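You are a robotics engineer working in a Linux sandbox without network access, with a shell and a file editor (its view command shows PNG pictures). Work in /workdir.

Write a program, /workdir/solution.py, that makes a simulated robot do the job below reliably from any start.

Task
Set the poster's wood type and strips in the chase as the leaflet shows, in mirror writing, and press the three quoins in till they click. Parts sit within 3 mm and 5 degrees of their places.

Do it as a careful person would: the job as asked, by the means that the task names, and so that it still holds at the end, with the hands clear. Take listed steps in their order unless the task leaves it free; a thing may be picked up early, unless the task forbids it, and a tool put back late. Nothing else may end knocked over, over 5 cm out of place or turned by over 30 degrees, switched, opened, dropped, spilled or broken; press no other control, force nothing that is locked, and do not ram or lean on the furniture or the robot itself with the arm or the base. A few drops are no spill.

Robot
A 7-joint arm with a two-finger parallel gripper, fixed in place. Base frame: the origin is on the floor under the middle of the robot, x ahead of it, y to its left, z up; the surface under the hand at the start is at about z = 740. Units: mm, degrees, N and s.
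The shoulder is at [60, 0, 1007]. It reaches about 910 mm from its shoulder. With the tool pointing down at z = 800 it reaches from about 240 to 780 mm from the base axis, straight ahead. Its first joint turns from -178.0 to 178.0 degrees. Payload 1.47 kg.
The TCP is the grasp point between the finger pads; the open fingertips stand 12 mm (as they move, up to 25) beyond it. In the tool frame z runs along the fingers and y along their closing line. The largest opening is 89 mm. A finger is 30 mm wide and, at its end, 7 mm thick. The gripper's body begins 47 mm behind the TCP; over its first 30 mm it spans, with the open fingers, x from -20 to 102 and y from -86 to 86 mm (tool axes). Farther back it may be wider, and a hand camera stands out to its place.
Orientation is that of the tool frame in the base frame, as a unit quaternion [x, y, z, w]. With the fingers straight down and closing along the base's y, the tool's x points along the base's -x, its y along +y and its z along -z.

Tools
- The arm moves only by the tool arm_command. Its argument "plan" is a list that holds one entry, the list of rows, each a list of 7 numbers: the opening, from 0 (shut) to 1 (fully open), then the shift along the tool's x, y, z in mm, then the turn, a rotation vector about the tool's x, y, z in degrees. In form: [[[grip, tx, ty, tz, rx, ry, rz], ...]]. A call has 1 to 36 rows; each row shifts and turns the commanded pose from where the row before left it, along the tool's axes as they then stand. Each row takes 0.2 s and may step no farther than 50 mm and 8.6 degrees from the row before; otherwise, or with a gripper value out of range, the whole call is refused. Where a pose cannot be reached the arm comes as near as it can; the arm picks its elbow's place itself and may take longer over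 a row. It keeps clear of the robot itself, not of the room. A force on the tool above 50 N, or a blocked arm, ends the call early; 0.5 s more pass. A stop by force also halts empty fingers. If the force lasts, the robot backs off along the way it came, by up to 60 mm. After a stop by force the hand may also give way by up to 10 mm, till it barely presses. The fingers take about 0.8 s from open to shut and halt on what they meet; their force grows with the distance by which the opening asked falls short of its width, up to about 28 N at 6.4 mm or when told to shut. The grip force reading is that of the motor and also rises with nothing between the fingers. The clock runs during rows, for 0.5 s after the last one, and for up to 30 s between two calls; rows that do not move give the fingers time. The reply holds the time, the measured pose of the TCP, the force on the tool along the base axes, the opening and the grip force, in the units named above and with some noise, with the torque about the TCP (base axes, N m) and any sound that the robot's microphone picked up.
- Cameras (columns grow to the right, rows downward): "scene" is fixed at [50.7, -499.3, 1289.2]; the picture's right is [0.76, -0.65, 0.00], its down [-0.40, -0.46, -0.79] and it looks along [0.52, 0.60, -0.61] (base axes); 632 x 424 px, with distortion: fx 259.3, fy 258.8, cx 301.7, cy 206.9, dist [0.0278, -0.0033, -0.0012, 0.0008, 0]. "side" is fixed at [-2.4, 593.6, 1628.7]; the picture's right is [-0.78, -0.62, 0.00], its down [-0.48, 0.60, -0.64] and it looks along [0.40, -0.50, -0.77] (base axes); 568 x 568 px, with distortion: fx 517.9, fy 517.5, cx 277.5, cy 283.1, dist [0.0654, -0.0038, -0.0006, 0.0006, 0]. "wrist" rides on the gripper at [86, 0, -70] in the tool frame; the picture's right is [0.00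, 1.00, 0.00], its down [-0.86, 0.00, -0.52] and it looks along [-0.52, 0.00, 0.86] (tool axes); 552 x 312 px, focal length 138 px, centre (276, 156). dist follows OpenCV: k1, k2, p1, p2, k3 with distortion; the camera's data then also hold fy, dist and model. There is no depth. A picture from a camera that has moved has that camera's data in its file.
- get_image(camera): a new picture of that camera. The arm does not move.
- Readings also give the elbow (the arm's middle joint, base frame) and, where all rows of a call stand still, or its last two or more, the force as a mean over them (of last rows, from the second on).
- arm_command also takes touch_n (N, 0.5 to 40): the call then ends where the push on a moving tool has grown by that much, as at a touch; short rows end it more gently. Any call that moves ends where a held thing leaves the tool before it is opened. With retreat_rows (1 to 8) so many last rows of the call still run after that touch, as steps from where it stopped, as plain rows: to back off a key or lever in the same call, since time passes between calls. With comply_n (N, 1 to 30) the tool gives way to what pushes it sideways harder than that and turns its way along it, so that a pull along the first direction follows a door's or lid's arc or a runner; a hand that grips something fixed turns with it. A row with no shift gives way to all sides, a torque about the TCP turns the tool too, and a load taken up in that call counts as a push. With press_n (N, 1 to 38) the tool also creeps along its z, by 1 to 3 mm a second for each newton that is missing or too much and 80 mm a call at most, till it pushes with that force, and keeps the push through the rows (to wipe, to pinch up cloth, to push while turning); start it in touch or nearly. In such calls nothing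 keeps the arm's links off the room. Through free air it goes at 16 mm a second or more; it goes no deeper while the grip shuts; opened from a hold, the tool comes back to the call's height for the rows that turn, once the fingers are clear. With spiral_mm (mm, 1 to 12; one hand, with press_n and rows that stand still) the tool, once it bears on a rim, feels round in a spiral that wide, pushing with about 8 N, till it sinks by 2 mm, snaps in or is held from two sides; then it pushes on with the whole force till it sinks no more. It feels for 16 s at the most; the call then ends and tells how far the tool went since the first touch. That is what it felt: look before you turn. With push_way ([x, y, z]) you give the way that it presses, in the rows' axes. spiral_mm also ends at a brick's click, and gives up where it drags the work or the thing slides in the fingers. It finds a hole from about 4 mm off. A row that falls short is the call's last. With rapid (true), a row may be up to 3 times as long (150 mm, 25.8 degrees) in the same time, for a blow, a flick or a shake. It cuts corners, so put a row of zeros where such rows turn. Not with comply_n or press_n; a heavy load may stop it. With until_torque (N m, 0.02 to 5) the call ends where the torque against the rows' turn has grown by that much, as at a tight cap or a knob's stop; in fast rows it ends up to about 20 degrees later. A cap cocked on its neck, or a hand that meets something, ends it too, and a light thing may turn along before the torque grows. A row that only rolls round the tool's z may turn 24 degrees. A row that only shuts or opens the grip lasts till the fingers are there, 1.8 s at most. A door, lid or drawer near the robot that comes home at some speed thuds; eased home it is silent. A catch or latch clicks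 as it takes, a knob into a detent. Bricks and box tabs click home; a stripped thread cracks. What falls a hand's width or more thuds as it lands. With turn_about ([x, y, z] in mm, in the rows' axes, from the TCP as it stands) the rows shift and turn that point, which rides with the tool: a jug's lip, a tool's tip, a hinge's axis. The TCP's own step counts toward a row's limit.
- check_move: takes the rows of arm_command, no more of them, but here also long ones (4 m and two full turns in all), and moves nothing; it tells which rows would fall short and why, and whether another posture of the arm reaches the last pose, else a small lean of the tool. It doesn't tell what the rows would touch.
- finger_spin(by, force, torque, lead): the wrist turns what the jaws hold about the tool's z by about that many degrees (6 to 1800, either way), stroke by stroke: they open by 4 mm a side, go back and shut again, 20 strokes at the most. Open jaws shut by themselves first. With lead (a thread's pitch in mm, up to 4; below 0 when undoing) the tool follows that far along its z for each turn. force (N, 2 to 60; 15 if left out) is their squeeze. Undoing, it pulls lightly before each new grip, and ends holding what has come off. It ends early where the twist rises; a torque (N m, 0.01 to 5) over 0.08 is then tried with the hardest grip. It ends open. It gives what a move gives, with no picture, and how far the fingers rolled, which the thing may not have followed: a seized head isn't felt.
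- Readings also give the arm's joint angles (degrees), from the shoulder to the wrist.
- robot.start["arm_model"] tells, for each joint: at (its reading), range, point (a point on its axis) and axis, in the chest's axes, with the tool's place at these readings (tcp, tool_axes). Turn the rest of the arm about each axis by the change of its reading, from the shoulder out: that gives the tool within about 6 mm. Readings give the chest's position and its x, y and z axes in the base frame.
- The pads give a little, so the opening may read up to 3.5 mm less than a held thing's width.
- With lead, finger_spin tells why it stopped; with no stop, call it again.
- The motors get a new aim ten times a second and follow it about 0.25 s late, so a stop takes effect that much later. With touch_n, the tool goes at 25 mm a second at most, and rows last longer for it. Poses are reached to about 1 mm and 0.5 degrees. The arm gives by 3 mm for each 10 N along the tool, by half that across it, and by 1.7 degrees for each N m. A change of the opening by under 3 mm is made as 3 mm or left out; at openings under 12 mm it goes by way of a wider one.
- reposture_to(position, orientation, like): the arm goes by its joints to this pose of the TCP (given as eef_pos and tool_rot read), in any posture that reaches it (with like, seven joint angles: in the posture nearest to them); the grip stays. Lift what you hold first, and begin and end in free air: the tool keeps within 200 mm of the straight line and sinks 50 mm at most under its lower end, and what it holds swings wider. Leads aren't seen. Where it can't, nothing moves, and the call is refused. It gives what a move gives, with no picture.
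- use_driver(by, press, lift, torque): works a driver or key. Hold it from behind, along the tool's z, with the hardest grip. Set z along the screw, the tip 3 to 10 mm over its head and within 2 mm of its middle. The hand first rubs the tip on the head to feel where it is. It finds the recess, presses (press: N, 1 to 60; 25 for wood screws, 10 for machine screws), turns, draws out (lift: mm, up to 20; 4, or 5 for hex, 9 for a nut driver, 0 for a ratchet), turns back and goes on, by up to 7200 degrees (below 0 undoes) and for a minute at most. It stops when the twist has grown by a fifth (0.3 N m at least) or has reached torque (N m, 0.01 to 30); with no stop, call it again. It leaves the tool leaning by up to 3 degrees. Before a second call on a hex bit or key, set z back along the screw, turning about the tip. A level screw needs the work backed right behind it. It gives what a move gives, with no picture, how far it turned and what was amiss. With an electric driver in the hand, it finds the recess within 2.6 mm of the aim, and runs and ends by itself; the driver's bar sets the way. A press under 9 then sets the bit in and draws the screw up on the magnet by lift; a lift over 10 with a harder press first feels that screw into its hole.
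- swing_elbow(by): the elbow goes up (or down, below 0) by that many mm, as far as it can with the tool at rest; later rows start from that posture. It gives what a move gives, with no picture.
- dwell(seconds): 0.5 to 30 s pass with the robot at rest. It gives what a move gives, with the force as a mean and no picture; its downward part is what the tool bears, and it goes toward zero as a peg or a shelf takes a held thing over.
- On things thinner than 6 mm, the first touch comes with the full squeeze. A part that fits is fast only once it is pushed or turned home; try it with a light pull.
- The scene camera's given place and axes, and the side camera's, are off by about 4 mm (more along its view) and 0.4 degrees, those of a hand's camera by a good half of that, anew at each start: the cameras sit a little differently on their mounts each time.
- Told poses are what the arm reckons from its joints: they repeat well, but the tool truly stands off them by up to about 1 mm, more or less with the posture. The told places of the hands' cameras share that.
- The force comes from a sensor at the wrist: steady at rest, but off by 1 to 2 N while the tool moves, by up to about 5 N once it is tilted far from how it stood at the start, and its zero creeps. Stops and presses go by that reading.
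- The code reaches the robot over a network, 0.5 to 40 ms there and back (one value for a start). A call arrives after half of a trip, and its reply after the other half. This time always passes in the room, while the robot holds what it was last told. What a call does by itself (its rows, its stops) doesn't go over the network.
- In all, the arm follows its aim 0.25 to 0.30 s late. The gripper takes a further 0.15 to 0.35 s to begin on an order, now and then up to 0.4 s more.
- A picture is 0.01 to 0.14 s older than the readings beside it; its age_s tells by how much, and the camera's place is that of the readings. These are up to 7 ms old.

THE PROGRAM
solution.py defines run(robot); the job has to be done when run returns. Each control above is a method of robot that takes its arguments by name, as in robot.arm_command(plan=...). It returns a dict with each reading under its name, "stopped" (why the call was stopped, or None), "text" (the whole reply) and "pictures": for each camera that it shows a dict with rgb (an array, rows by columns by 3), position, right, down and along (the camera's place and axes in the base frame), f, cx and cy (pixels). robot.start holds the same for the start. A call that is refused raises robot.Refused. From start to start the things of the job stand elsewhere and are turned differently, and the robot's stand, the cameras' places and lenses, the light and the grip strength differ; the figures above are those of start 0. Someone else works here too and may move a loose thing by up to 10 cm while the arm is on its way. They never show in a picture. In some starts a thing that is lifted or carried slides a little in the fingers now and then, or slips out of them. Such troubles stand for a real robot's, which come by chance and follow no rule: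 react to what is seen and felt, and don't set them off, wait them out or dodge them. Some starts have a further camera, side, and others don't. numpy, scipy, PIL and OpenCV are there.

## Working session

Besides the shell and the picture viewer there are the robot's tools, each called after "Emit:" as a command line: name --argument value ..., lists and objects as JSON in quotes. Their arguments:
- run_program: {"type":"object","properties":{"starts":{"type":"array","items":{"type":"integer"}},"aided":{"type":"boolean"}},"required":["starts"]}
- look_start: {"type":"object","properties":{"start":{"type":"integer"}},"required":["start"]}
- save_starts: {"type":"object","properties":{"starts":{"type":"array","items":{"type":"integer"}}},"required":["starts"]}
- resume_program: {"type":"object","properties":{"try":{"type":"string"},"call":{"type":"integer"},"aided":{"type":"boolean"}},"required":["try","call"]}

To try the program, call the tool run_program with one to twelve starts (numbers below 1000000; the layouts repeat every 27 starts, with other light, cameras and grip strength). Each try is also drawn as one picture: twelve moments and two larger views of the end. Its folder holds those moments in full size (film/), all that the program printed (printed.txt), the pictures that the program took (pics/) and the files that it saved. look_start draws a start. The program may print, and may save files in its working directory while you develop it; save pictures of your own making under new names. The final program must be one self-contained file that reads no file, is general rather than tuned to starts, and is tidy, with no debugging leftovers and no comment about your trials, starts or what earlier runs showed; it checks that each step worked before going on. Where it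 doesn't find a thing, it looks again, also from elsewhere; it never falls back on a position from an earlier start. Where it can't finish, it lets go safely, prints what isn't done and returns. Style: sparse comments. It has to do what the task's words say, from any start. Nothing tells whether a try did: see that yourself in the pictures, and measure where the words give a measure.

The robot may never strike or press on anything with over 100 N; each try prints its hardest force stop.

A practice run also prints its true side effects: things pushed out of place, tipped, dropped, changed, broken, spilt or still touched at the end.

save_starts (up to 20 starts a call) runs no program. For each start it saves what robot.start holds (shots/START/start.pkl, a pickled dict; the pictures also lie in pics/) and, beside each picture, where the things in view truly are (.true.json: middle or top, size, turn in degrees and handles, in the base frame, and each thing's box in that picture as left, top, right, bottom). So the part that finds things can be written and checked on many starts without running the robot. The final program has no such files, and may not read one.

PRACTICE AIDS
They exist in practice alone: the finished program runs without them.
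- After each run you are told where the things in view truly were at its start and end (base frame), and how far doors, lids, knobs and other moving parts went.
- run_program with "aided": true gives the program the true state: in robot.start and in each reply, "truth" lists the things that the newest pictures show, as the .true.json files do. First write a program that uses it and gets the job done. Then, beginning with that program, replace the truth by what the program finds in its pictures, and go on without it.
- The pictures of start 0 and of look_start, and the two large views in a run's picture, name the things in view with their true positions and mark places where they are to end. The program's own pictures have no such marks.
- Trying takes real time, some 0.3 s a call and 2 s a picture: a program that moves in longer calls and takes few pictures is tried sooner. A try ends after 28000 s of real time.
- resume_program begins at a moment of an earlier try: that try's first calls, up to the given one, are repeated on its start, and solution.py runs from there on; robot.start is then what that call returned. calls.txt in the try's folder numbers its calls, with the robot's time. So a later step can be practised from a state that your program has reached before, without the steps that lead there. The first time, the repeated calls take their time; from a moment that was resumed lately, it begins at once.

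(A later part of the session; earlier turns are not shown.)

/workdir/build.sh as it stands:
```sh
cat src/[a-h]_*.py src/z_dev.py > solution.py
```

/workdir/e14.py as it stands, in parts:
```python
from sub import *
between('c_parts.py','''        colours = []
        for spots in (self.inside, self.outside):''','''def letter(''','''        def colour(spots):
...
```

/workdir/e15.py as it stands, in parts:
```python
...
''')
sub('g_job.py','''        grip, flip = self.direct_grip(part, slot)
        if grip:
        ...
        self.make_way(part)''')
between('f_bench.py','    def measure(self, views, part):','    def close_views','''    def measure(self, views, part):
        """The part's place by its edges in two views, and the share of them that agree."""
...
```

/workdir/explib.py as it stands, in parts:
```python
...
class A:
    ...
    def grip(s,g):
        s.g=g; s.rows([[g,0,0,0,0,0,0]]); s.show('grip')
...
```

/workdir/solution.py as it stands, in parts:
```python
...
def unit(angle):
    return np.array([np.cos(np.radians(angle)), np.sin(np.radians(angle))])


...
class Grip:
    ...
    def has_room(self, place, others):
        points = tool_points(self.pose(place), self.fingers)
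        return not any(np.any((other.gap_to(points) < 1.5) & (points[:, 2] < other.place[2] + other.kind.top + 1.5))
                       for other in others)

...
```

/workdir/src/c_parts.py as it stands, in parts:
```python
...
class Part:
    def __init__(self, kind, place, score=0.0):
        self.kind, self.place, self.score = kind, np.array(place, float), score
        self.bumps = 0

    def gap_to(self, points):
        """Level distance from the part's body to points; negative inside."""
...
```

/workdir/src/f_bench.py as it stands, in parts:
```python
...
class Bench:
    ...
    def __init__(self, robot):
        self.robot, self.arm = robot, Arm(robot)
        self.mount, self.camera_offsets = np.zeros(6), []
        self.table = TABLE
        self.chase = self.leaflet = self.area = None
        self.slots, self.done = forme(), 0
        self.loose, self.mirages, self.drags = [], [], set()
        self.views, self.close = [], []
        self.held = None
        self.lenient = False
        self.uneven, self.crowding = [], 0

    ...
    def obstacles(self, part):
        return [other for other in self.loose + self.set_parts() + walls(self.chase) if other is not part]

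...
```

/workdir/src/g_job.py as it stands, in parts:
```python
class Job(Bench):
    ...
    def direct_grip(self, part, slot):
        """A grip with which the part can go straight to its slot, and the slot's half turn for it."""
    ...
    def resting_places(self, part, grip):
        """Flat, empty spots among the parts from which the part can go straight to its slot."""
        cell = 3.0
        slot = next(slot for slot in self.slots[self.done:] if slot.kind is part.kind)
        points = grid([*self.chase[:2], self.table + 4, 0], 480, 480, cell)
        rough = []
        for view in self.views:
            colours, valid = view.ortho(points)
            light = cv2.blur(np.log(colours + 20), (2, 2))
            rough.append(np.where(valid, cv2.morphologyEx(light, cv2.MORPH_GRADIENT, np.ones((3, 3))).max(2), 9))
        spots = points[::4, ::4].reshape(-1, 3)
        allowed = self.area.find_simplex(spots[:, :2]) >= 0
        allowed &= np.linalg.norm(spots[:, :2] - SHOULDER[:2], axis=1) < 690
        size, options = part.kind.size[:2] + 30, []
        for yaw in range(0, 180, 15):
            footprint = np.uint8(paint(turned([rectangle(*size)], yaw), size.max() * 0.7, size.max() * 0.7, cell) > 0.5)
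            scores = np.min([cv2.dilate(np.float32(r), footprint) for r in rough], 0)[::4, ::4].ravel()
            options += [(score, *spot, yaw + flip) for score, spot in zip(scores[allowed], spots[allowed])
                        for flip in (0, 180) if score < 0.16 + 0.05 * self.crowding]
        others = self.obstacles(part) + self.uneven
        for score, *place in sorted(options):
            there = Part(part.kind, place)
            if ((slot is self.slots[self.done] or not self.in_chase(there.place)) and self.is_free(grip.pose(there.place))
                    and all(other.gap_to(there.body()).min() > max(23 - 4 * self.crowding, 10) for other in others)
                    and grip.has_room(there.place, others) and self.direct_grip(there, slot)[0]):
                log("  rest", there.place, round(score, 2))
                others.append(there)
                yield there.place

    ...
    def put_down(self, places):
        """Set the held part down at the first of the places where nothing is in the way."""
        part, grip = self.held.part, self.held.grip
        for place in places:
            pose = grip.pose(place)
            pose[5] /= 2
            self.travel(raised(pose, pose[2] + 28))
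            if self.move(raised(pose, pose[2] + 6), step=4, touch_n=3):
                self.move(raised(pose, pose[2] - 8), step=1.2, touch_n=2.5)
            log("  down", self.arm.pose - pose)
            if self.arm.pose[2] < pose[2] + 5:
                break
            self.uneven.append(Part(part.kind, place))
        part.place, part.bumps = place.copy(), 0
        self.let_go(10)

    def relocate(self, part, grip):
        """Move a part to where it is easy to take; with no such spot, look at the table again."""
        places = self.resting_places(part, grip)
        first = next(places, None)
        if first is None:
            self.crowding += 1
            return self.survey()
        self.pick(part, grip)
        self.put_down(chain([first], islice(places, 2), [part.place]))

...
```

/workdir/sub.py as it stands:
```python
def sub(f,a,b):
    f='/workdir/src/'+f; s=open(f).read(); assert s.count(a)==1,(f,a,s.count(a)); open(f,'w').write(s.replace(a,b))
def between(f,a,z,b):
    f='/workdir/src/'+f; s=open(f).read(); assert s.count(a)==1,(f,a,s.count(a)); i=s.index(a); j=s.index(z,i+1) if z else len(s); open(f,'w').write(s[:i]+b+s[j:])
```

```bash
cd /workdir && cat > e16.py <<'E'
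from sub import *
sub('g_job.py','''        others = self.obstacles(part) + self.uneven
        for score, *place in sorted(options):
            there = Part(part.kind, place)
''','''        others = self.obstacles(part) + self.bad_spots
        margin = np.r_[6 * unit(self.leaflet[3]), -4, 0]
        for score, *place in sorted(options):
            there = Part(part.kind, place)
''')
sub('g_job.py','''and grip.has_room(there.place, others) and self.direct_grip(there, slot)[0]):''',
'''and grip.has_room(there.place, others) and self.direct_grip(Part(part.kind, place + margin), slot)[0]):''')
sub('g_job.py','''            self.uneven.append(Part(part.kind, place))
        part.place, part.bumps = place.copy(), 0
''','''            self.bad_spots.append(Part(part.kind, place))
        part.place, part.bumps, part.put_aside = place.copy(), 0, True
''')
sub('g_job.py','''        places = self.resting_places(part, grip)
        first = next(places, None)
''','''        if part.put_aside:
            self.bad_spots.append(Part(part.kind, part.place))
        places = self.resting_places(part, grip)
        first = next(places, None)
''')
sub('c_parts.py','''        self.bumps = 0

    def gap_to''','''        self.bumps, self.put_aside = 0, False

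    def gap_to''')
sub('f_bench.py','self.uneven, self.crowding = [], 0','self.bad_spots, self.crowding = [], 0')
E
python e16.py && sh build.sh && python -c "import ast;ast.parse(open('solution.py').read())" && grep -n uneven src/*.py
```

```text
(no output)
```

Emit:
run_program --starts '[2011,2014,2015,2016,2017,2018,2019,2020,2021,2022,2023,2024]' --aided true

```text
start 2011: the program ran to its end; ended at 1065 s after 680 calls; force stops 0; side effects: none; picture: runs/038_start2011/film.png
truly, at the start (base frame, mm): poster chase middle [359.0, 421.0, 750.0], turned -139.0 degrees; poster letter o block middle [159.0, 718.0, 756.0], turned 111.0 degrees; poster letter p block middle [119.0, 542.0, 756.0], turned -38.0 degrees; poster letter e block middle [175.0, 492.0, 756.0], turned 137.0 degrees; poster letter n block middle [11.0, 510.0, 756.0], turned 132.0 degrees; hare cut block middle [145.0, 631.0, 756.0], turned 154.0 degrees; poster letter s block middle [63.0, 592.0, 756.0], turned -39.0 degrees; poster letter t block middle [70.0, 487.0, 756.0], turned 137.0 degrees; poster letter u block middle [183.0, 573.0, 756.0], turned 148.0 degrees; poster letter d block middle [225.0, 547.0, 756.0], turned -38.0 degrees; poster letter i block middle [104.0, 417.0, 756.0], turned 8.0 degrees; poster letter o block middle [257.0, 811.0, 752.0], turned -151.0 degrees; long furniture strip middle [655.0, 266.0, 752.0], turned -44.0 degrees; long furniture strip middle [532.0, 143.0, 752.0], turned -44.0 degrees; dark furniture strip middle [621.0, 232.0, 752.0], turned -46.0 degrees; dark furniture strip middle [466.0, 142.0, 752.0], turned -46.0 degrees
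truly, at the end (base frame, mm): poster chase middle [360.0, 421.0, 750.0], turned -139.0 degrees; poster letter o block middle [345.0, 355.0, 757.0], turned 41.0 degrees; poster letter p block middle [368.0, 375.0, 757.0], turned -139.0 degrees; poster letter e block middle [388.0, 392.0, 757.0], turned -139.0 degrees; poster letter n block middle [409.0, 411.0, 757.0], turned 41.0 degrees; hare cut block middle [438.0, 436.0, 757.0], turned -139.0 degrees; poster letter s block middle [311.0, 391.0, 757.0], turned -139.0 degrees; poster letter t block middle [332.0, 410.0, 757.0], turned -139.0 degrees; poster letter u block middle [354.0, 429.0, 757.0], turned -139.0 degrees; poster letter d block middle [376.0, 448.0, 757.0], turned -139.0 degrees; poster letter i block middle [393.0, 463.0, 757.0], turned 41.0 degrees; poster letter o block middle [410.0, 478.0, 757.0], turned -139.0 degrees; long furniture strip middle [414.0, 375.0, 753.0], turned 41.0 degrees; long furniture strip middle [335.0, 465.0, 753.0], turned 41.0 degrees; dark furniture strip middle [441.0, 480.0, 753.0], turned 131.0 degrees; dark furniture strip middle [306.0, 362.0, 753.0], turned 131.0 degrees
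The forme is set and the three quoins have clicked.
15 u v yaw tilt z min [-0.1 -1.7 -0.1  0.   0. ] max [ 1.5 -0.2 -0.1  0.   0. ]
done 20 clicks 3 cpu 88 {'POSTURE': 3, 'SURVEY': 1, 'NUDGE': 2, 'MISSED': 1, 'LOST': 1, 'SEARCH': 1}

start 2014: the program ran to its end; ended at 1265 s after 815 calls; force stops 0; side effects: none; picture: runs/038_start2014/film.png
truly, at the start (base frame, mm): poster chase middle [543.0, 55.0, 750.0], turned -165.0 degrees; poster letter o block middle [716.0, 401.0, 752.0], turned 87.0 degrees; poster letter p block middle [468.0, 365.0, 756.0], turned -86.0 degrees; poster letter e block middle [389.0, 282.0, 756.0], turned 86.0 degrees; poster letter n block middle [369.0, 432.0, 756.0], turned -169.0 degrees; hare cut block middle [542.0, 440.0, 756.0], turned -93.0 degrees; poster letter s block middle [442.0, 518.0, 752.0], turned -73.0 degrees; poster letter t block middle [402.0, 361.0, 756.0], turned -167.0 degrees; poster letter u block middle [542.0, 365.0, 756.0], turned -93.0 degrees; poster letter d block middle [545.0, 272.0, 756.0], turned -178.0 degrees; poster letter i block middle [374.0, 505.0, 752.0], turned -82.0 degrees; poster letter o block middle [639.0, 425.0, 756.0], turned 40.0 degrees; long furniture strip middle [650.0, -229.0, 752.0], turned -89.0 degrees; long furniture strip middle [476.0, -230.0, 752.0], turned -89.0 degrees; dark furniture strip middle [602.0, -230.0, 752.0], turned -91.0 degrees; dark furniture strip middle [428.0, -230.0, 752.0], turned -91.0 degrees
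truly, at the end (base frame, mm): poster chase middle [543.0, 55.0, 750.0], turned -165.0 degrees; poster letter o block middle [612.0, 83.0, 757.0], turned 13.0 degrees; poster letter p block middle [530.0, 9.0, 757.0], turned -165.0 degrees; poster letter e block middle [556.0, 16.0, 757.0], turned -165.0 degrees; poster letter n block middle [583.0, 23.0, 757.0], turned -165.0 degrees; hare cut block middle [620.0, 33.0, 757.0], turned -165.0 degrees; poster letter s block middle [442.0, 518.0, 752.0], turned -73.0 degrees; poster letter t block middle [402.0, 361.0, 756.0], turned -167.0 degrees; poster letter u block middle [542.0, 365.0, 756.0], turned -93.0 degrees; poster letter d block middle [545.0, 272.0, 756.0], turned -178.0 degrees; poster letter i block middle [374.0, 505.0, 752.0], turned -82.0 degrees; poster letter o block middle [500.0, 2.0, 757.0], turned 15.0 degrees; long furniture strip middle [570.0, -11.0, 753.0], turned 15.0 degrees; long furniture strip middle [476.0, -230.0, 752.0], turned -89.0 degrees; dark furniture strip middle [643.0, 71.0, 753.0], turned -75.0 degrees; dark furniture strip middle [428.0, -230.0, 752.0], turned -91.0 degrees
stopped: the I could not be set; not set: I; not set: D; not set: U; not set: T; not set: S; not set: rule; not set: long strip; not set: dark strip; not set: short quoin; not set: short quoin; not set: long quoin; not clicked in: short quoin; not clicked in: short quoin; not clicked in: long quoin
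8 u v yaw tilt z min [-0.5 -0.5 -1.7  0.   0. ] max [ 2.   0.3  0.3  0.   0. ]
done 9 clicks 0 cpu 383 {'POSTURE': 6, 'SURVEY': 16, 'NUDGE': 3, 'STOP': 1, 'SLIP': 1, 'LOST': 13, 'SEARCH': 13, 'RIVAL': 4, 'FAIL': 1}

start 2015: the program ran to its end; ended at 1010 s after 649 calls; force stops 0; side effects: none; picture: runs/038_start2015/film.png
truly, at the start (base frame, mm): poster chase middle [529.0, 32.0, 750.0], turned -91.0 degrees; poster letter o block middle [764.0, 308.0, 752.0], turned 50.0 degrees; poster letter p block middle [448.0, 302.0, 756.0], turned -141.0 degrees; poster letter e block middle [482.0, 237.0, 756.0], turned -173.0 degrees; poster letter n block middle [375.0, 435.0, 756.0], turned 102.0 degrees; hare cut block middle [519.0, 407.0, 756.0], turned 0.0 degrees; poster letter s block middle [433.0, 434.0, 756.0], turned -175.0 degrees; poster letter t block middle [372.0, 290.0, 756.0], turned -8.0 degrees; poster letter u block middle [542.0, 330.0, 756.0], turned -94.0 degrees; poster letter d block middle [541.0, 255.0, 756.0], turned -87.0 degrees; poster letter i block middle [376.0, 231.0, 756.0], turned -153.0 degrees; poster letter o block middle [645.0, 285.0, 756.0], turned 2.0 degrees; long furniture strip middle [762.0, -311.0, 748.0], turned -93.0 degrees; long furniture strip middle [465.0, -277.0, 752.0], turned -93.0 degrees; dark furniture strip middle [591.0, -286.0, 752.0], turned -95.0 degrees; dark furniture strip middle [417.0, -273.0, 752.0], turned -95.0 degrees
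truly, at the end (base frame, mm): poster chase middle [529.0, 32.0, 750.0], turned -91.0 degrees; poster letter o block middle [521.0, 108.0, 757.0], turned 89.0 degrees; poster letter p block middle [570.0, 7.0, 757.0], turned -91.0 degrees; poster letter e block middle [570.0, 34.0, 757.0], turned -91.0 degrees; poster letter n block middle [571.0, 62.0, 757.0], turned 89.0 degrees; hare cut block middle [571.0, 100.0, 757.0], turned -91.0 degrees; poster letter s block middle [519.0, -24.0, 757.0], turned 89.0 degrees; poster letter t block middle [519.0, 5.0, 757.0], turned -91.0 degrees; poster letter u block middle [520.0, 33.0, 757.0], turned -91.0 degrees; poster letter d block middle [521.0, 63.0, 757.0], turned -91.0 degrees; poster letter i block middle [521.0, 85.0, 757.0], turned -91.0 degrees; poster letter o block middle [569.0, -23.0, 757.0], turned -91.0 degrees; long furniture strip middle [480.0, 44.0, 753.0], turned 89.0 degrees; long furniture strip middle [600.0, 41.0, 753.0], turned 89.0 degrees; dark furniture strip middle [540.0, 132.0, 753.0], turned -1.0 degrees; dark furniture strip middle [537.0, -47.0, 753.0], turned -1.0 degrees
The forme is set and the three quoins have clicked.
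15 u v yaw tilt z min [-0.5 -1.3  0.1  0.   0. ] max [ 1.   0.6  0.1  0.   0. ]
done 20 clicks 3 cpu 54 {'POSTURE': 3, 'NUDGE': 4}

start 2016: the program ran to its end; ended at 1023 s after 644 calls; force stops 0; side effects: none; picture: runs/038_start2016/film.png
truly, at the start (base frame, mm): poster chase middle [547.0, 89.0, 750.0], turned 174.0 degrees; poster letter o block middle [602.0, 428.0, 756.0], turned -88.0 degrees; poster letter p block middle [398.0, 320.0, 756.0], turned -17.0 degrees; poster letter e block middle [462.0, 271.0, 756.0], turned 92.0 degrees; poster letter n block middle [378.0, 443.0, 756.0], turned -120.0 degrees; hare cut block middle [517.0, 424.0, 756.0], turned -58.0 degrees; poster letter s block middle [350.0, 324.0, 756.0], turned 3.0 degrees; poster letter t block middle [398.0, 385.0, 756.0], turned 76.0 degrees; poster letter u block middle [532.0, 350.0, 756.0], turned -90.0 degrees; poster letter d block middle [536.0, 275.0, 756.0], turned -84.0 degrees; poster letter i block middle [388.0, 267.0, 756.0], turned -88.0 degrees; poster letter o block middle [717.0, 357.0, 752.0], turned 20.0 degrees; long furniture strip middle [649.0, -242.0, 752.0], turned -91.0 degrees; long furniture strip middle [475.0, -236.0, 752.0], turned -91.0 degrees; dark furniture strip middle [601.0, -240.0, 752.0], turned -93.0 degrees; dark furniture strip middle [427.0, -234.0, 752.0], turned -93.0 degrees
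truly, at the end (base frame, mm): poster chase middle [547.0, 89.0, 750.0], turned 174.0 degrees; poster letter o block middle [488.0, 54.0, 757.0], turned 174.0 degrees; poster letter p block middle [519.0, 51.0, 757.0], turned 174.0 degrees; poster letter e block middle [545.0, 48.0, 757.0], turned 174.0 degrees; poster letter n block middle [573.0, 45.0, 757.0], turned 174.0 degrees; hare cut block middle [611.0, 41.0, 757.0], turned 174.0 degrees; poster letter s block middle [492.0, 104.0, 757.0], turned -6.0 degrees; poster letter t block middle [520.0, 101.0, 757.0], turned 174.0 degrees; poster letter u block middle [548.0, 98.0, 757.0], turned 174.0 degrees; poster letter d block middle [578.0, 95.0, 757.0], turned 174.0 degrees; poster letter i block middle [600.0, 92.0, 757.0], turned 174.0 degrees; poster letter o block middle [623.0, 90.0, 757.0], turned -6.0 degrees; long furniture strip middle [562.0, 137.0, 753.0], turned -6.0 degrees; long furniture strip middle [550.0, 18.0, 753.0], turned -6.0 degrees; dark furniture strip middle [646.0, 70.0, 753.0], turned 84.0 degrees; dark furniture strip middle [467.0, 87.0, 753.0], turned 84.0 degrees
The forme is set and the three quoins have clicked.
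15 u v yaw tilt z min [-0.3 -1.9  0.   0.   0. ] max [ 1.1  0.6  0.   0.   0. ]
done 20 clicks 3 cpu 83 {'POSTURE': 2, 'SURVEY': 1, 'NUDGE': 2}

start 2017: the program ran to its end; ended at 1044 s after 681 calls; force stops 0; side effects: none; picture: runs/038_start2017/film.png
truly, at the start (base frame, mm): poster chase middle [535.0, 115.0, 750.0], turned -171.0 degrees; poster letter o block middle [641.0, 396.0, 756.0], turned 60.0 degrees; poster letter p block middle [496.0, 374.0, 756.0], turned 154.0 degrees; poster letter e block middle [472.0, 324.0, 756.0], turned 82.0 degrees; poster letter n block middle [390.0, 486.0, 756.0], turned -90.0 degrees; hare cut block middle [563.0, 464.0, 756.0], turned -99.0 degrees; poster letter s block middle [489.0, 473.0, 756.0], turned -94.0 degrees; poster letter t block middle [420.0, 412.0, 756.0], turned 75.0 degrees; poster letter u block middle [554.0, 390.0, 756.0], turned -100.0 degrees; poster letter d block middle [546.0, 315.0, 756.0], turned -93.0 degrees; poster letter i block middle [399.0, 332.0, 756.0], turned -98.0 degrees; poster letter o block middle [616.0, 329.0, 756.0], turned -15.0 degrees; long furniture strip middle [704.0, -227.0, 748.0], turned 83.0 degrees; long furniture strip middle [477.0, -175.0, 752.0], turned -89.0 degrees; dark furniture strip middle [603.0, -175.0, 752.0], turned -91.0 degrees; dark furniture strip middle [429.0, -175.0, 752.0], turned -91.0 degrees
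truly, at the end (base frame, mm): poster chase middle [535.0, 115.0, 750.0], turned -171.0 degrees; poster letter o block middle [487.0, 66.0, 757.0], turned 9.0 degrees; poster letter p block middle [517.0, 71.0, 757.0], turned -171.0 degrees; poster letter e block middle [543.0, 75.0, 757.0], turned -171.0 degrees; poster letter n block middle [571.0, 79.0, 757.0], turned -171.0 degrees; hare cut block middle [609.0, 85.0, 757.0], turned -171.0 degrees; poster letter s block middle [478.0, 115.0, 757.0], turned -171.0 degrees; poster letter t block middle [506.0, 119.0, 757.0], turned -171.0 degrees; poster letter u block middle [534.0, 124.0, 757.0], turned -171.0 degrees; poster letter d block middle [563.0, 128.0, 757.0], turned -171.0 degrees; poster letter i block middle [585.0, 132.0, 757.0], turned -171.0 degrees; poster letter o block middle [608.0, 135.0, 757.0], turned 9.0 degrees; long furniture strip middle [538.0, 165.0, 753.0], turned -171.0 degrees; long furniture strip middle [556.0, 47.0, 753.0], turned 9.0 degrees; dark furniture strip middle [635.0, 121.0, 753.0], turned 99.0 degrees; dark furniture strip middle [458.0, 94.0, 753.0], turned 99.0 degrees
The forme is set and the three quoins have clicked.
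15 u v yaw tilt z min [ 0.1 -1.6  0.   0.   0. ] max [ 1.1  0.7  0.   0.   0. ]
done 20 clicks 3 cpu 64 {'POSTURE': 2, 'SHORT': 1, 'HALTED': 1, 'NUDGE': 4, 'TOUCHED': 3, 'LOST': 3, 'SEARCH': 3, 'SURVEY': 1}

start 2018: the program ran to its end; ended at 1223 s after 751 calls; force stops 0; side effects: none; picture: runs/038_start2018/film.png
truly, at the start (base frame, mm): poster chase middle [446.0, 461.0, 750.0], turned -146.0 degrees; poster letter o block middle [268.0, 766.0, 756.0], turned -53.0 degrees; poster letter p block middle [187.0, 609.0, 756.0], turned 76.0 degrees; poster letter e block middle [245.0, 557.0, 756.0], turned 127.0 degrees; poster letter n block middle [83.0, 646.0, 756.0], turned 174.0 degrees; hare cut block middle [210.0, 720.0, 756.0], turned -54.0 degrees; poster letter s block middle [152.0, 674.0, 756.0], turned -49.0 degrees; poster letter t block middle [141.0, 569.0, 756.0], turned 128.0 degrees; poster letter u block middle [256.0, 661.0, 756.0], turned -55.0 degrees; poster letter d block middle [303.0, 603.0, 756.0], turned -48.0 degrees; poster letter i block middle [198.0, 521.0, 756.0], turned -22.0 degrees; poster letter o block middle [307.0, 688.0, 756.0], turned 42.0 degrees; long furniture strip middle [735.0, 329.0, 752.0], turned -46.0 degrees; long furniture strip middle [608.0, 209.0, 752.0], turned -46.0 degrees; dark furniture strip middle [700.0, 296.0, 752.0], turned -48.0 degrees; dark furniture strip middle [573.0, 176.0, 752.0], turned -48.0 degrees
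truly, at the end (base frame, mm): poster chase middle [446.0, 461.0, 750.0], turned -146.0 degrees; poster letter o block middle [424.0, 396.0, 757.0], turned -146.0 degrees; poster letter p block middle [449.0, 413.0, 757.0], turned -146.0 degrees; poster letter e block middle [471.0, 428.0, 757.0], turned -146.0 degrees; poster letter n block middle [494.0, 444.0, 757.0], turned 34.0 degrees; hare cut block middle [526.0, 466.0, 757.0], turned -146.0 degrees; poster letter s block middle [395.0, 437.0, 757.0], turned -146.0 degrees; poster letter t block middle [418.0, 452.0, 757.0], turned -146.0 degrees; poster letter u block middle [441.0, 468.0, 757.0], turned -146.0 degrees; poster letter d block middle [466.0, 485.0, 757.0], turned -146.0 degrees; poster letter i block middle [484.0, 498.0, 757.0], turned -146.0 degrees; poster letter o block middle [503.0, 511.0, 757.0], turned 34.0 degrees; long furniture strip middle [427.0, 507.0, 753.0], turned -146.0 degrees; long furniture strip middle [494.0, 408.0, 753.0], turned 34.0 degrees; dark furniture strip middle [534.0, 510.0, 753.0], turned 124.0 degrees; dark furniture strip middle [385.0, 408.0, 753.0], turned 125.0 degrees
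The forme is set and the three quoins have clicked.
15 u v yaw tilt z min [-0.2 -1.5 -0.2  0.   0. ] max [ 1.5  0.8  0.8  0.   0. ]
done 20 clicks 3 cpu 119 {'SURVEY': 3, 'NUDGE': 2}

start 2019: the program ran to its end; ended at 1037 s after 653 calls; force stops 0; side effects: none; picture: runs/038_start2019/film.png
truly, at the start (base frame, mm): poster chase middle [494.0, 172.0, 750.0], turned 68.0 degrees; poster letter o block middle [573.0, 554.0, 756.0], turned 111.0 degrees; poster letter p block middle [422.0, 490.0, 756.0], turned -176.0 degrees; poster letter e block middle [416.0, 358.0, 756.0], turned -102.0 degrees; poster letter n block middle [328.0, 536.0, 756.0], turned -144.0 degrees; hare cut block middle [492.0, 540.0, 756.0], turned -93.0 degrees; poster letter s block middle [362.0, 412.0, 756.0], turned 96.0 degrees; poster letter t block middle [344.0, 465.0, 756.0], turned 89.0 degrees; poster letter u block middle [492.0, 465.0, 756.0], turned -93.0 degrees; poster letter d block middle [492.0, 390.0, 756.0], turned -86.0 degrees; poster letter i block middle [424.0, 429.0, 756.0], turned -24.0 degrees; poster letter o block middle [680.0, 482.0, 752.0], turned 125.0 degrees; long furniture strip middle [719.0, -211.0, 748.0], turned -74.0 degrees; long furniture strip middle [427.0, -125.0, 752.0], turned -89.0 degrees; dark furniture strip middle [553.0, -125.0, 752.0], turned -91.0 degrees; dark furniture strip middle [379.0, -125.0, 752.0], turned -91.0 degrees
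truly, at the end (base frame, mm): poster chase middle [494.0, 172.0, 750.0], turned 68.0 degrees; poster letter o block middle [477.0, 238.0, 757.0], turned -112.0 degrees; poster letter p block middle [465.0, 210.0, 757.0], turned 68.0 degrees; poster letter e block middle [455.0, 185.0, 757.0], turned 68.0 degrees; poster letter n block middle [445.0, 159.0, 757.0], turned -112.0 degrees; hare cut block middle [430.0, 124.0, 757.0], turned 68.0 degrees; poster letter s block middle [524.0, 220.0, 757.0], turned 68.0 degrees; poster letter t block middle [513.0, 194.0, 757.0], turned 68.0 degrees; poster letter u block middle [503.0, 168.0, 757.0], turned 68.0 degrees; poster letter d block middle [491.0, 140.0, 757.0], turned 68.0 degrees; poster letter i block middle [483.0, 120.0, 757.0], turned 68.0 degrees; poster letter o block middle [474.0, 98.0, 757.0], turned -112.0 degrees; long furniture strip middle [536.0, 143.0, 753.0], turned 68.0 degrees; long furniture strip middle [425.0, 189.0, 753.0], turned 68.0 degrees; dark furniture strip middle [448.0, 83.0, 753.0], turned -22.0 degrees; dark furniture strip middle [516.0, 249.0, 753.0], turned -22.0 degrees
The forme is set and the three quoins have clicked.
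15 u v yaw tilt z min [-0.3 -1.9  0.1  0.   0. ] max [ 0.9  0.4  0.1  0.   0. ]
done 20 clicks 3 cpu 53 {'POSTURE': 3, 'BUMP': 1, 'SLIP': 1, 'LOST': 1, 'SEARCH': 1, 'NUDGE': 3}

start 2020: the program ran to its end; ended at 1124 s after 696 calls; force stops 0; side effects: none; picture: runs/038_start2020/film.png
truly, at the start (base frame, mm): poster chase middle [473.0, 181.0, 750.0], turned -93.0 degrees; poster letter o block middle [671.0, 543.0, 752.0], turned -133.0 degrees; poster letter p block middle [537.0, 581.0, 756.0], turned 142.0 degrees; poster letter e block middle [407.0, 381.0, 756.0], turned -93.0 degrees; poster letter n block middle [379.0, 436.0, 756.0], turned 138.0 degrees; hare cut block middle [439.0, 564.0, 756.0], turned 39.0 degrees; poster letter s block middle [310.0, 372.0, 756.0], turned -71.0 degrees; poster letter t block middle [311.0, 443.0, 756.0], turned 65.0 degrees; poster letter u block middle [464.0, 466.0, 756.0], turned -33.0 degrees; poster letter d block middle [471.0, 405.0, 756.0], turned -85.0 degrees; poster letter i block middle [369.0, 501.0, 756.0], turned 40.0 degrees; poster letter o block middle [661.0, 429.0, 752.0], turned 63.0 degrees; long furniture strip middle [736.0, -189.0, 748.0], turned 140.0 degrees; long furniture strip middle [427.0, -125.0, 752.0], turned -89.0 degrees; dark furniture strip middle [553.0, -125.0, 752.0], turned -91.0 degrees; dark furniture strip middle [379.0, -125.0, 752.0], turned -91.0 degrees
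truly, at the end (base frame, mm): poster chase middle [474.0, 181.0, 750.0], turned -93.0 degrees; poster letter o block middle [468.0, 257.0, 757.0], turned -93.0 degrees; poster letter p block middle [513.0, 155.0, 757.0], turned -93.0 degrees; poster letter e block middle [514.0, 182.0, 757.0], turned -93.0 degrees; poster letter n block middle [516.0, 210.0, 757.0], turned 87.0 degrees; hare cut block middle [517.0, 248.0, 757.0], turned -93.0 degrees; poster letter s block middle [462.0, 126.0, 757.0], turned -93.0 degrees; poster letter t block middle [463.0, 154.0, 757.0], turned -93.0 degrees; poster letter u block middle [464.0, 182.0, 757.0], turned -93.0 degrees; poster letter d block middle [466.0, 212.0, 757.0], turned -93.0 degrees; poster letter i block middle [467.0, 234.0, 757.0], turned 87.0 degrees; poster letter o block middle [512.0, 125.0, 757.0], turned 87.0 degrees; long furniture strip middle [425.0, 194.0, 753.0], turned -93.0 degrees; long furniture strip middle [544.0, 189.0, 753.0], turned 87.0 degrees; dark furniture strip middle [488.0, 281.0, 753.0], turned -3.0 degrees; dark furniture strip middle [480.0, 101.0, 753.0], turned -3.0 degrees
The forme is set and the three quoins have clicked.
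15 u v yaw tilt z min [-0.6 -1.1 -0.3  0.   0. ] max [ 0.9 -0.3 -0.3  0.   0. ]
done 20 clicks 3 cpu 58 {'POSTURE': 3, 'NUDGE': 7, 'STOP': 1, 'SLIP': 1, 'LOST': 2, 'SEARCH': 2}

start 2021: the program ran to its end; ended at 1077 s after 673 calls; force stops 0; side effects: none; picture: runs/038_start2021/film.png
truly, at the start (base frame, mm): poster chase middle [341.0, 436.0, 750.0], turned 134.0 degrees; poster letter o block middle [170.0, 754.0, 756.0], turned -59.0 degrees; poster letter p block middle [102.0, 620.0, 756.0], turned -58.0 degrees; poster letter e block middle [140.0, 544.0, 756.0], turned 63.0 degrees; poster letter n block middle [-16.0, 626.0, 756.0], turned -50.0 degrees; hare cut block middle [91.0, 728.0, 756.0], turned -49.0 degrees; poster letter s block middle [59.0, 660.0, 756.0], turned -163.0 degrees; poster letter t block middle [36.0, 572.0, 756.0], turned 133.0 degrees; poster letter u block middle [143.0, 674.0, 756.0], turned -50.0 degrees; poster letter d block middle [193.0, 599.0, 756.0], turned -36.0 degrees; poster letter i block middle [88.0, 517.0, 756.0], turned -47.0 degrees; poster letter o block middle [263.0, 667.0, 756.0], turned -117.0 degrees; long furniture strip middle [658.0, 330.0, 752.0], turned -46.0 degrees; long furniture strip middle [530.0, 212.0, 752.0], turned -46.0 degrees; dark furniture strip middle [637.0, 277.0, 752.0], turned 142.0 degrees; dark furniture strip middle [495.0, 179.0, 752.0], turned -48.0 degrees
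truly, at the end (base frame, mm): poster chase middle [341.0, 436.0, 750.0], turned 134.0 degrees; poster letter o block middle [400.0, 388.0, 757.0], turned -46.0 degrees; poster letter p block middle [295.0, 425.0, 757.0], turned 134.0 degrees; poster letter e block middle [313.0, 406.0, 757.0], turned 134.0 degrees; poster letter n block middle [333.0, 386.0, 757.0], turned -46.0 degrees; hare cut block middle [359.0, 358.0, 757.0], turned 134.0 degrees; poster letter s block middle [308.0, 483.0, 757.0], turned -46.0 degrees; poster letter t block middle [328.0, 463.0, 757.0], turned 134.0 degrees; poster letter u block middle [348.0, 442.0, 757.0], turned 134.0 degrees; poster letter d block middle [369.0, 421.0, 757.0], turned 134.0 degrees; poster letter i block middle [384.0, 405.0, 757.0], turned -46.0 degrees; poster letter o block middle [274.0, 447.0, 757.0], turned -46.0 degrees; long furniture strip middle [298.0, 380.0, 753.0], turned 134.0 degrees; long furniture strip middle [384.0, 463.0, 753.0], turned 134.0 degrees; dark furniture strip middle [278.0, 487.0, 753.0], turned -136.0 degrees; dark furniture strip middle [403.0, 357.0, 753.0], turned 44.0 degrees
The forme is set and the three quoins have clicked.
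15 u v yaw tilt z min [-0.1 -1.1 -0.   0.   0. ] max [ 1.8  0.4 -0.   0.   0. ]
done 20 clicks 3 cpu 67 {'NUDGE': 2, 'POSTURE': 1, 'SURVEY': 1, 'LOST': 1, 'SEARCH': 1}

start 2022: the program ran to its end; ended at 969 s after 634 calls; force stops 0; side effects: none; picture: runs/038_start2022/film.png
truly, at the start (base frame, mm): poster chase middle [439.0, 368.0, 750.0], turned -47.0 degrees; poster letter o block middle [301.0, 678.0, 756.0], turned -116.0 degrees; poster letter p block middle [198.0, 552.0, 756.0], turned -153.0 degrees; poster letter e block middle [231.0, 514.0, 756.0], turned 134.0 degrees; poster letter n block middle [56.0, 581.0, 756.0], turned 98.0 degrees; hare cut block middle [176.0, 689.0, 756.0], turned 55.0 degrees; poster letter s block middle [126.0, 621.0, 756.0], turned -43.0 degrees; poster letter t block middle [147.0, 573.0, 756.0], turned -48.0 degrees; poster letter u block middle [227.0, 600.0, 756.0], turned -135.0 degrees; poster letter d block middle [312.0, 559.0, 756.0], turned -150.0 degrees; poster letter i block middle [207.0, 449.0, 756.0], turned -64.0 degrees; poster letter o block middle [352.0, 600.0, 756.0], turned -35.0 degrees; long furniture strip middle [726.0, 266.0, 752.0], turned -44.0 degrees; long furniture strip middle [602.0, 143.0, 752.0], turned -44.0 degrees; dark furniture strip middle [692.0, 232.0, 752.0], turned -46.0 degrees; dark furniture strip middle [569.0, 109.0, 752.0], turned -46.0 degrees
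truly, at the end (base frame, mm): poster chase middle [439.0, 369.0, 750.0], turned -47.0 degrees; poster letter o block middle [506.0, 356.0, 757.0], turned 133.0 degrees; poster letter p block middle [485.0, 379.0, 757.0], turned -47.0 degrees; poster letter e block middle [467.0, 398.0, 757.0], turned -47.0 degrees; poster letter n block middle [448.0, 419.0, 757.0], turned 133.0 degrees; hare cut block middle [422.0, 447.0, 757.0], turned -47.0 degrees; poster letter s block middle [470.0, 321.0, 757.0], turned 133.0 degrees; poster letter t block middle [451.0, 342.0, 757.0], turned -47.0 degrees; poster letter u block middle [432.0, 363.0, 757.0], turned -47.0 degrees; poster letter d block middle [411.0, 384.0, 757.0], turned -47.0 degrees; poster letter i block middle [396.0, 401.0, 757.0], turned -47.0 degrees; poster letter o block middle [380.0, 418.0, 757.0], turned 133.0 degrees; long furniture strip middle [396.0, 342.0, 753.0], turned -47.0 degrees; long furniture strip middle [483.0, 424.0, 753.0], turned 133.0 degrees; dark furniture strip middle [378.0, 449.0, 753.0], turned 43.0 degrees; dark furniture strip middle [501.0, 317.0, 753.0], turned 43.0 degrees
The forme is set and the three quoins have clicked.
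15 u v yaw tilt z min [-0.3 -1.2 -0.1  0.   0. ] max [ 1.6  0.  -0.1  0.   0. ]
done 20 clicks 3 cpu 52 {'POSTURE': 1, 'NUDGE': 5, 'SHIFTED': 1}

start 2023: the program ran to its end; ended at 970 s after 637 calls; force stops 0; side effects: none; picture: runs/038_start2023/film.png
truly, at the start (base frame, mm): poster chase middle [418.0, 400.0, 750.0], turned -45.0 degrees; poster letter o block middle [243.0, 691.0, 756.0], turned -41.0 degrees; poster letter p block middle [164.0, 553.0, 756.0], turned -45.0 degrees; poster letter e block middle [205.0, 519.0, 756.0], turned 29.0 degrees; poster letter n block middle [42.0, 581.0, 756.0], turned 111.0 degrees; hare cut block middle [168.0, 676.0, 756.0], turned -60.0 degrees; poster letter s block middle [115.0, 610.0, 756.0], turned -47.0 degrees; poster letter t block middle [91.0, 492.0, 756.0], turned -8.0 degrees; poster letter u block middle [237.0, 614.0, 756.0], turned -153.0 degrees; poster letter d block middle [273.0, 558.0, 756.0], turned 153.0 degrees; poster letter i block middle [171.0, 464.0, 756.0], turned 40.0 degrees; poster letter o block middle [334.0, 746.0, 752.0], turned 132.0 degrees; long furniture strip middle [726.0, 266.0, 752.0], turned -44.0 degrees; long furniture strip middle [603.0, 143.0, 752.0], turned -44.0 degrees; dark furniture strip middle [692.0, 232.0, 752.0], turned -46.0 degrees; dark furniture strip middle [569.0, 109.0, 752.0], turned -46.0 degrees
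truly, at the end (base frame, mm): poster chase middle [418.0, 400.0, 750.0], turned -45.0 degrees; poster letter o block middle [485.0, 391.0, 757.0], turned 135.0 degrees; poster letter p block middle [464.0, 412.0, 757.0], turned -45.0 degrees; poster letter e block middle [445.0, 431.0, 757.0], turned -45.0 degrees; poster letter n block middle [425.0, 451.0, 757.0], turned 135.0 degrees; hare cut block middle [398.0, 478.0, 757.0], turned -45.0 degrees; poster letter s block middle [451.0, 354.0, 757.0], turned 135.0 degrees; poster letter t block middle [431.0, 374.0, 757.0], turned -45.0 degrees; poster letter u block middle [411.0, 394.0, 757.0], turned -45.0 degrees; poster letter d block middle [390.0, 415.0, 757.0], turned -45.0 degrees; poster letter i block middle [374.0, 431.0, 757.0], turned 135.0 degrees; poster letter o block middle [358.0, 447.0, 757.0], turned 135.0 degrees; long furniture strip middle [460.0, 457.0, 753.0], turned -45.0 degrees; long furniture strip middle [376.0, 373.0, 753.0], turned 135.0 degrees; dark furniture strip middle [353.0, 477.0, 753.0], turned 45.0 degrees; dark furniture strip middle [481.0, 351.0, 753.0], turned 45.0 degrees
The forme is set and the three quoins have clicked.
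15 u v yaw tilt z min [-0.7 -1.6 -0.2  0.   0. ] max [ 0.6  0.4 -0.2  0.   0. ]
done 20 clicks 3 cpu 54 {'POSTURE': 1, 'NUDGE': 3, 'LOST': 1, 'SEARCH': 1}

start 2024: the program ran to its end; ended at 1163 s after 727 calls; force stops 0; side effects: none; picture: runs/038_start2024/film.png
truly, at the start (base frame, mm): poster chase middle [384.0, 448.0, 750.0], turned 45.0 degrees; poster letter o block middle [206.0, 788.0, 756.0], turned 47.0 degrees; poster letter p block middle [164.0, 649.0, 756.0], turned -39.0 degrees; poster letter e block middle [213.0, 621.0, 756.0], turned -98.0 degrees; poster letter n block middle [59.0, 647.0, 756.0], turned -47.0 degrees; hare cut block middle [160.0, 755.0, 756.0], turned -46.0 degrees; poster letter s block middle [109.0, 701.0, 756.0], turned -41.0 degrees; poster letter t block middle [153.0, 575.0, 756.0], turned -157.0 degrees; poster letter u block middle [215.0, 703.0, 756.0], turned -46.0 degrees; poster letter d block middle [269.0, 652.0, 756.0], turned -39.0 degrees; poster letter i block middle [133.0, 529.0, 756.0], turned -148.0 degrees; poster letter o block middle [327.0, 716.0, 756.0], turned 43.0 degrees; long furniture strip middle [680.0, 378.0, 752.0], turned -44.0 degrees; long furniture strip middle [557.0, 255.0, 752.0], turned -44.0 degrees; dark furniture strip middle [646.0, 344.0, 752.0], turned -46.0 degrees; dark furniture strip middle [523.0, 221.0, 752.0], turned -46.0 degrees
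truly, at the end (base frame, mm): poster chase middle [384.0, 448.0, 750.0], turned 45.0 degrees; poster letter o block middle [337.0, 388.0, 757.0], turned 45.0 degrees; poster letter p block middle [373.0, 494.0, 757.0], turned 45.0 degrees; poster letter e block middle [354.0, 475.0, 757.0], turned 45.0 degrees; poster letter n block middle [334.0, 455.0, 757.0], turned -135.0 degrees; hare cut block middle [307.0, 428.0, 757.0], turned 45.0 degrees; poster letter s block middle [431.0, 481.0, 757.0], turned -135.0 degrees; poster letter t block middle [411.0, 461.0, 757.0], turned 45.0 degrees; poster letter u block middle [391.0, 441.0, 757.0], turned 45.0 degrees; poster letter d block middle [370.0, 420.0, 757.0], turned 45.0 degrees; poster letter i block middle [354.0, 404.0, 757.0], turned -135.0 degrees; poster letter o block middle [395.0, 515.0, 757.0], turned 45.0 degrees; long furniture strip middle [412.0, 406.0, 753.0], turned -135.0 degrees; long furniture strip middle [327.0, 490.0, 753.0], turned 45.0 degrees; dark furniture strip middle [307.0, 383.0, 753.0], turned 135.0 degrees; dark furniture strip middle [434.0, 511.0, 753.0], turned 135.0 degrees
The forme is set and the three quoins have clicked.
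15 u v yaw tilt z min [-0.3 -2.3  0.2  0.   0. ] max [ 1.4 -0.4  0.2  0.   0. ]
done 20 clicks 3 cpu 81 {'POSTURE': 3, 'LOST': 1, 'SEARCH': 1, 'NUDGE': 3, 'SURVEY': 1, 'RECHASE': 2}
```

```bash
cd /workdir
grep -n "" runs/038_start2014/log.txt | awk '/\] I /{n++} n>=1' | cut -c1-190 | head -90; grep -n -B3 -A6 SLIP runs/038_start2014/log.txt | cut -c1-190; head -8 runs/038_start2014/log.txt
```

```text
110:[74|358] I [ 374.4  502.   743.8   99. ]
111:[76|362]   seen I [ 374.   505.2  739.8   98.3] 0.86 0.94 [-0.4  3.3 -4.  -0.7]
112:[76|362]   seen T [ 381.1  506.4  739.8  278.8] 0.78 0.66 [  6.7   4.4  -4.  179.8]
113:[76|362]   RIVAL T
114:[83|378]   POSTURE [45.0, -4.2, -73.1, 124.6, -4.5, 56.6, 3.5] [0.5, -1.3, -29.4, 124.7, -0.5, 56.4, 0.4] [ 1.  -0.9  0.1  0.   0.1  0.1]
115:[85|382] SURVEY 9 missing ['I']
116:[98|408] SURVEY 13 missing ['I']
117:[107|426] SURVEY 9 missing []
118:[107|426] I [ 374.6  502.1  743.8   99. ]
119:[109|430]   seen I [ 374.1  505.4  739.8   98.4] 0.86 1.00 [-0.5  3.3 -4.  -0.6]
120:[109|430]   seen T [ 381.1  506.5  739.8  278.6] 0.77 0.67 [  6.4   4.4  -4.  179.6]
121:[109|430]   RIVAL T
122:[118|448] SURVEY 9 missing [] I:0.65
123:[118|448] I [ 415.1  490.6  743.8   90. ]
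124:[120|452]   LOST I
125:[121|455]   SEARCH 1 [(array([ 451.1,  496.6,  743.8,   90. ]), np.float64(0.69))]
126:[121|455] I [ 451.1  496.6  743.8   90. ]
127:[123|459]   z I -7.30 0 0.47
128:[123|459]   seen I [ 449.8  502.2  739.8  103.2] 0.65 0.36 [-1.4  5.6 -4.  13.2]
129:[123|459]   LOST I
130:[126|466]   SEARCH 3 [(array([ 559.8,   61.3,  765.8,  162. ]), np.float64(0.49))]
131:[126|466] I [ 559.8   61.3  765.8  162. ]
132:[128|470]   LOST I
133:[131|477]   SEARCH 3 [(array([ 575.2,   26.3,  765.8,  162. ]), np.float64(0.74))]
134:[144|503] SURVEY 13 missing [] I:0.74
135:[144|503] I [ 575.2   26.3  765.8  162. ]
136:[146|507]   z I 16.60 5 0.35
137:[146|507]   seen I [ 582.6   20.9  744.8  165.7] 0.67 0.68 [  7.4  -5.4 -21.    3.7]
138:[146|507]   LOST I
139:[149|514]   SEARCH 3 [(array([ 596.1,   25.2,  765.8,   18. ]), np.float64(0.73))]
140:[149|514] I [ 596.1   25.2  765.8   18. ]
141:[151|518]   z I 20.60 5 0.38
142:[151|518]   seen I [ 593.2   26.6  744.8  192.2] 0.67 0.37 [ -2.9   1.5 -21.  174.2]
143:[151|518]   LOST I
144:[154|525]   SEARCH 3 [(array([ 533.8,    8.1,  765.8,   18. ]), np.float64(0.74))]
145:[154|525] I [ 533.8    8.1  765.8   18. ]
146:[156|529]   z I 2.40 5 0.47
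147:[156|529]   seen I [ 521.4    7.2  744.8   14.6] 0.65 0.90 [-12.5  -0.9 -21.   -3.4]
148:[156|529]   LOST I
149:[159|536]   SEARCH 3 [(array([ 563.8,   17.8,  765.8,   18. ]), np.float64(0.7))]
150:[168|554] SURVEY 9 missing [] I:0.70
151:[168|554] I [ 563.8   17.8  765.8   18. ]
152:[170|558]   LOST I
153:[173|565]   SEARCH 3 [(array([ 585.2,   23. ,  765.8,  162. ]), np.float64(0.72))]
154:[173|565] I [ 585.2   23.   765.8  162. ]
155:[175|569]   z I 24.60 5 0.35
156:[175|569]   seen I [ 593.6   26.1  744.8   15. ] 0.68 0.87 [   8.4    3.   -21.  -147. ]
157:[175|569]   z D 17.60 5 0.27
158:[175|569]   seen D [572.   18.3 744.8  -0.1] 0.61 0.19 [ -13.2   -4.7  -21.  -162.1]
159:[175|569]   LOST I
160:[178|576]   SEARCH 3 [(array([ 513.4,    7.8,  765.8,   18. ]), np.float64(0.66))]
161:[178|576] I [ 513.4    7.8  765.8   18. ]
162:[180|580]   LOST I
163:[183|587]   SEARCH 3 []
164:[185|593]   POSTURE [83.7, 8.1, -99.7, 124.6, 9.3, 57.0, -7.1] [-5.4, -1.2, -8.5, 124.7, -0.1, 56.6, 0.4] [ 0.5  0.1  0.1 -0.3 -0.   0.1]
165:[196|615] SURVEY 13 missing ['I']
166:[205|633] SURVEY 9 missing [] I:0.65
167:[205|633] I [ 391.6 -226.9  743.8  171. ]
168:[207|637]   seen short quoin [ 377.3 -224.7  743.8   90.2] 0.96 1.00 [-14.3   2.2   0.  -80.8]
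169:[207|637]   seen long quoin [ 377.3 -231.9  743.8   90.3] 0.74 0.70 [-14.3  -5.1   0.  -80.7]
170:[207|637]   RIVAL short quoin
171:[216|655] SURVEY 9 missing ['I']
172:[229|681] SURVEY 13 missing [] I:0.61
173:[229|681] I [ 721.6  553.3  743.8   90. ]
174:[231|685]   LOST I
175:[234|692]   SEARCH 3 []
176:[243|710] SURVEY 9 missing ['I']
177:[256|736] SURVEY 13 missing ['I']
178:[265|754] SURVEY 9 missing []
179:[265|754] I [ 376.9  502.1  743.8   99. ]
180:[267|758]   seen I [ 374.   505.2  739.8   98.5] 0.89 1.00 [-2.9  3.2 -4.  -0.5]
181:[267|758]   seen T [ 381.3  506.4  739.8  278.8] 0.76 0.67 [  4.4   4.4  -4.  179.8]
182:[267|758]   RIVAL T
183:[274|774]   POSTURE [44.6, -4.4, -72.3, 124.7, -5.2, 56.6, 4.2] [-25.4, -1.3, -3.4, 124.7, -0.4, 56.6, 0.3] [ 0.1 -0.3  0.8 -0.   0.1 -0.2]
184:[276|778] SURVEY 9 missing [] I:0.67
185:[276|778] I [ 416.6  490.6  743.8   90. ]
186:[278|782]   LOST I
187:[279|785]   SEARCH 1 [(array([ 452.6,  496.6,  743.8,   90. ]), np.float64(0.69))]
188:[279|785] I [ 452.6  496.6  743.8   90. ]
189:[281|789]   z I -12.10 4 0.46
190:[281|789]   seen I [ 462.5  501.6  743.8   89.8] 0.68 0.26 [ 9.8  5.   0.  -0.2]
191:[281|789]   LOST I
192:[284|796]   SEARCH 3 [(array([ 558.8,   63.1,  765.8,  162. ]), np.float64(0.47))]
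193:[293|814] SURVEY 9 missing [] I:0.65
194:[293|814] FAIL Traceback (most recent call last):
195:  File "solution.py", line 1483, in run
196:    faults = job.work()
197:  File "solution.py", line 1470, in work
198:    self.fill(slot)
199:    ~~~~~~~~~^^^^^^
25-[38|121]   stage 0.00 16.80
26-[38|128]   feel [-0.3 -0.6 -0.5  1.7] 2
27-[38|130]   STOP stopped in row 8: the held thing left the tool; the commanded pose is now the measured one 0.00
28:[38|130]   SLIP 0.00 [569.1  -7.9 790.5  14.6   0.    0. ]
29-[38|130]   LOST long strip
30-[39|133]   SEARCH 1 [(array([569.1,  -7.9, 743.8,  15.6]), np.float64(0.98)), (array([ 475.8, -230.7,  743.8,   91.1]), np.float64(0.96))]
31-[39|133] long strip [569.1  -7.9 743.8  15.6]
32-[41|137]   seen long strip [569.4  -8.2 744.8  15.2] 0.96 0.98 [ 0.3 -0.3  1.  -0.3]
33-[41|137]   z dark strip 23.60 5 0.78
34-[41|137]   seen dark strip [560.6 -12.6 744.8  15.5] 0.54 0.81 [-8.4 -4.6  1.  -0.1]
[0|2]   POSTURE [-74.8, -2.9, 65.2, 124.7, 3.2, 56.8, -2.7] [-22.9, -1.4, 13.9, 125.0, 0.4, 56.4, -0.5] [-0.2  0.1 -0.1  0.1  0.   0. ]
[3|15] floor [ 744.7  744.8]
[8|25] moved [ 0.2  0.1  0.  -0. ]
[8|25] chase [ 543.5   55.3  760.8  194.6] [ 1.2 -1.1  2.1 -0.   0.1  0. ] 0.87 offset [-0.8  1.1 -0.8]
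[8|25] leaflet [715.6  68.9 739.8  -0.5]
[11|33]   POSTURE [-55.3, 13.6, 96.0, 124.2, -15.7, 58.4, 12.0] [19.5, -1.0, 17.6, 124.5, 0.6, 56.7, -0.6] [ 1.2  0.1 -0.4  0.1 -0.2  0. ]
[15|43]   POSTURE [59.8, -20.0, -83.5, 124.3, -22.9, 59.9, 17.5] [-19.9, -1.5, -9.2, 125.3, 0.0, 55.9, -0.2] [-0.5 -0.1 -0.9  0.2  0.3  0.3]
[17|47] survey 9 missing ['short quoin']
```

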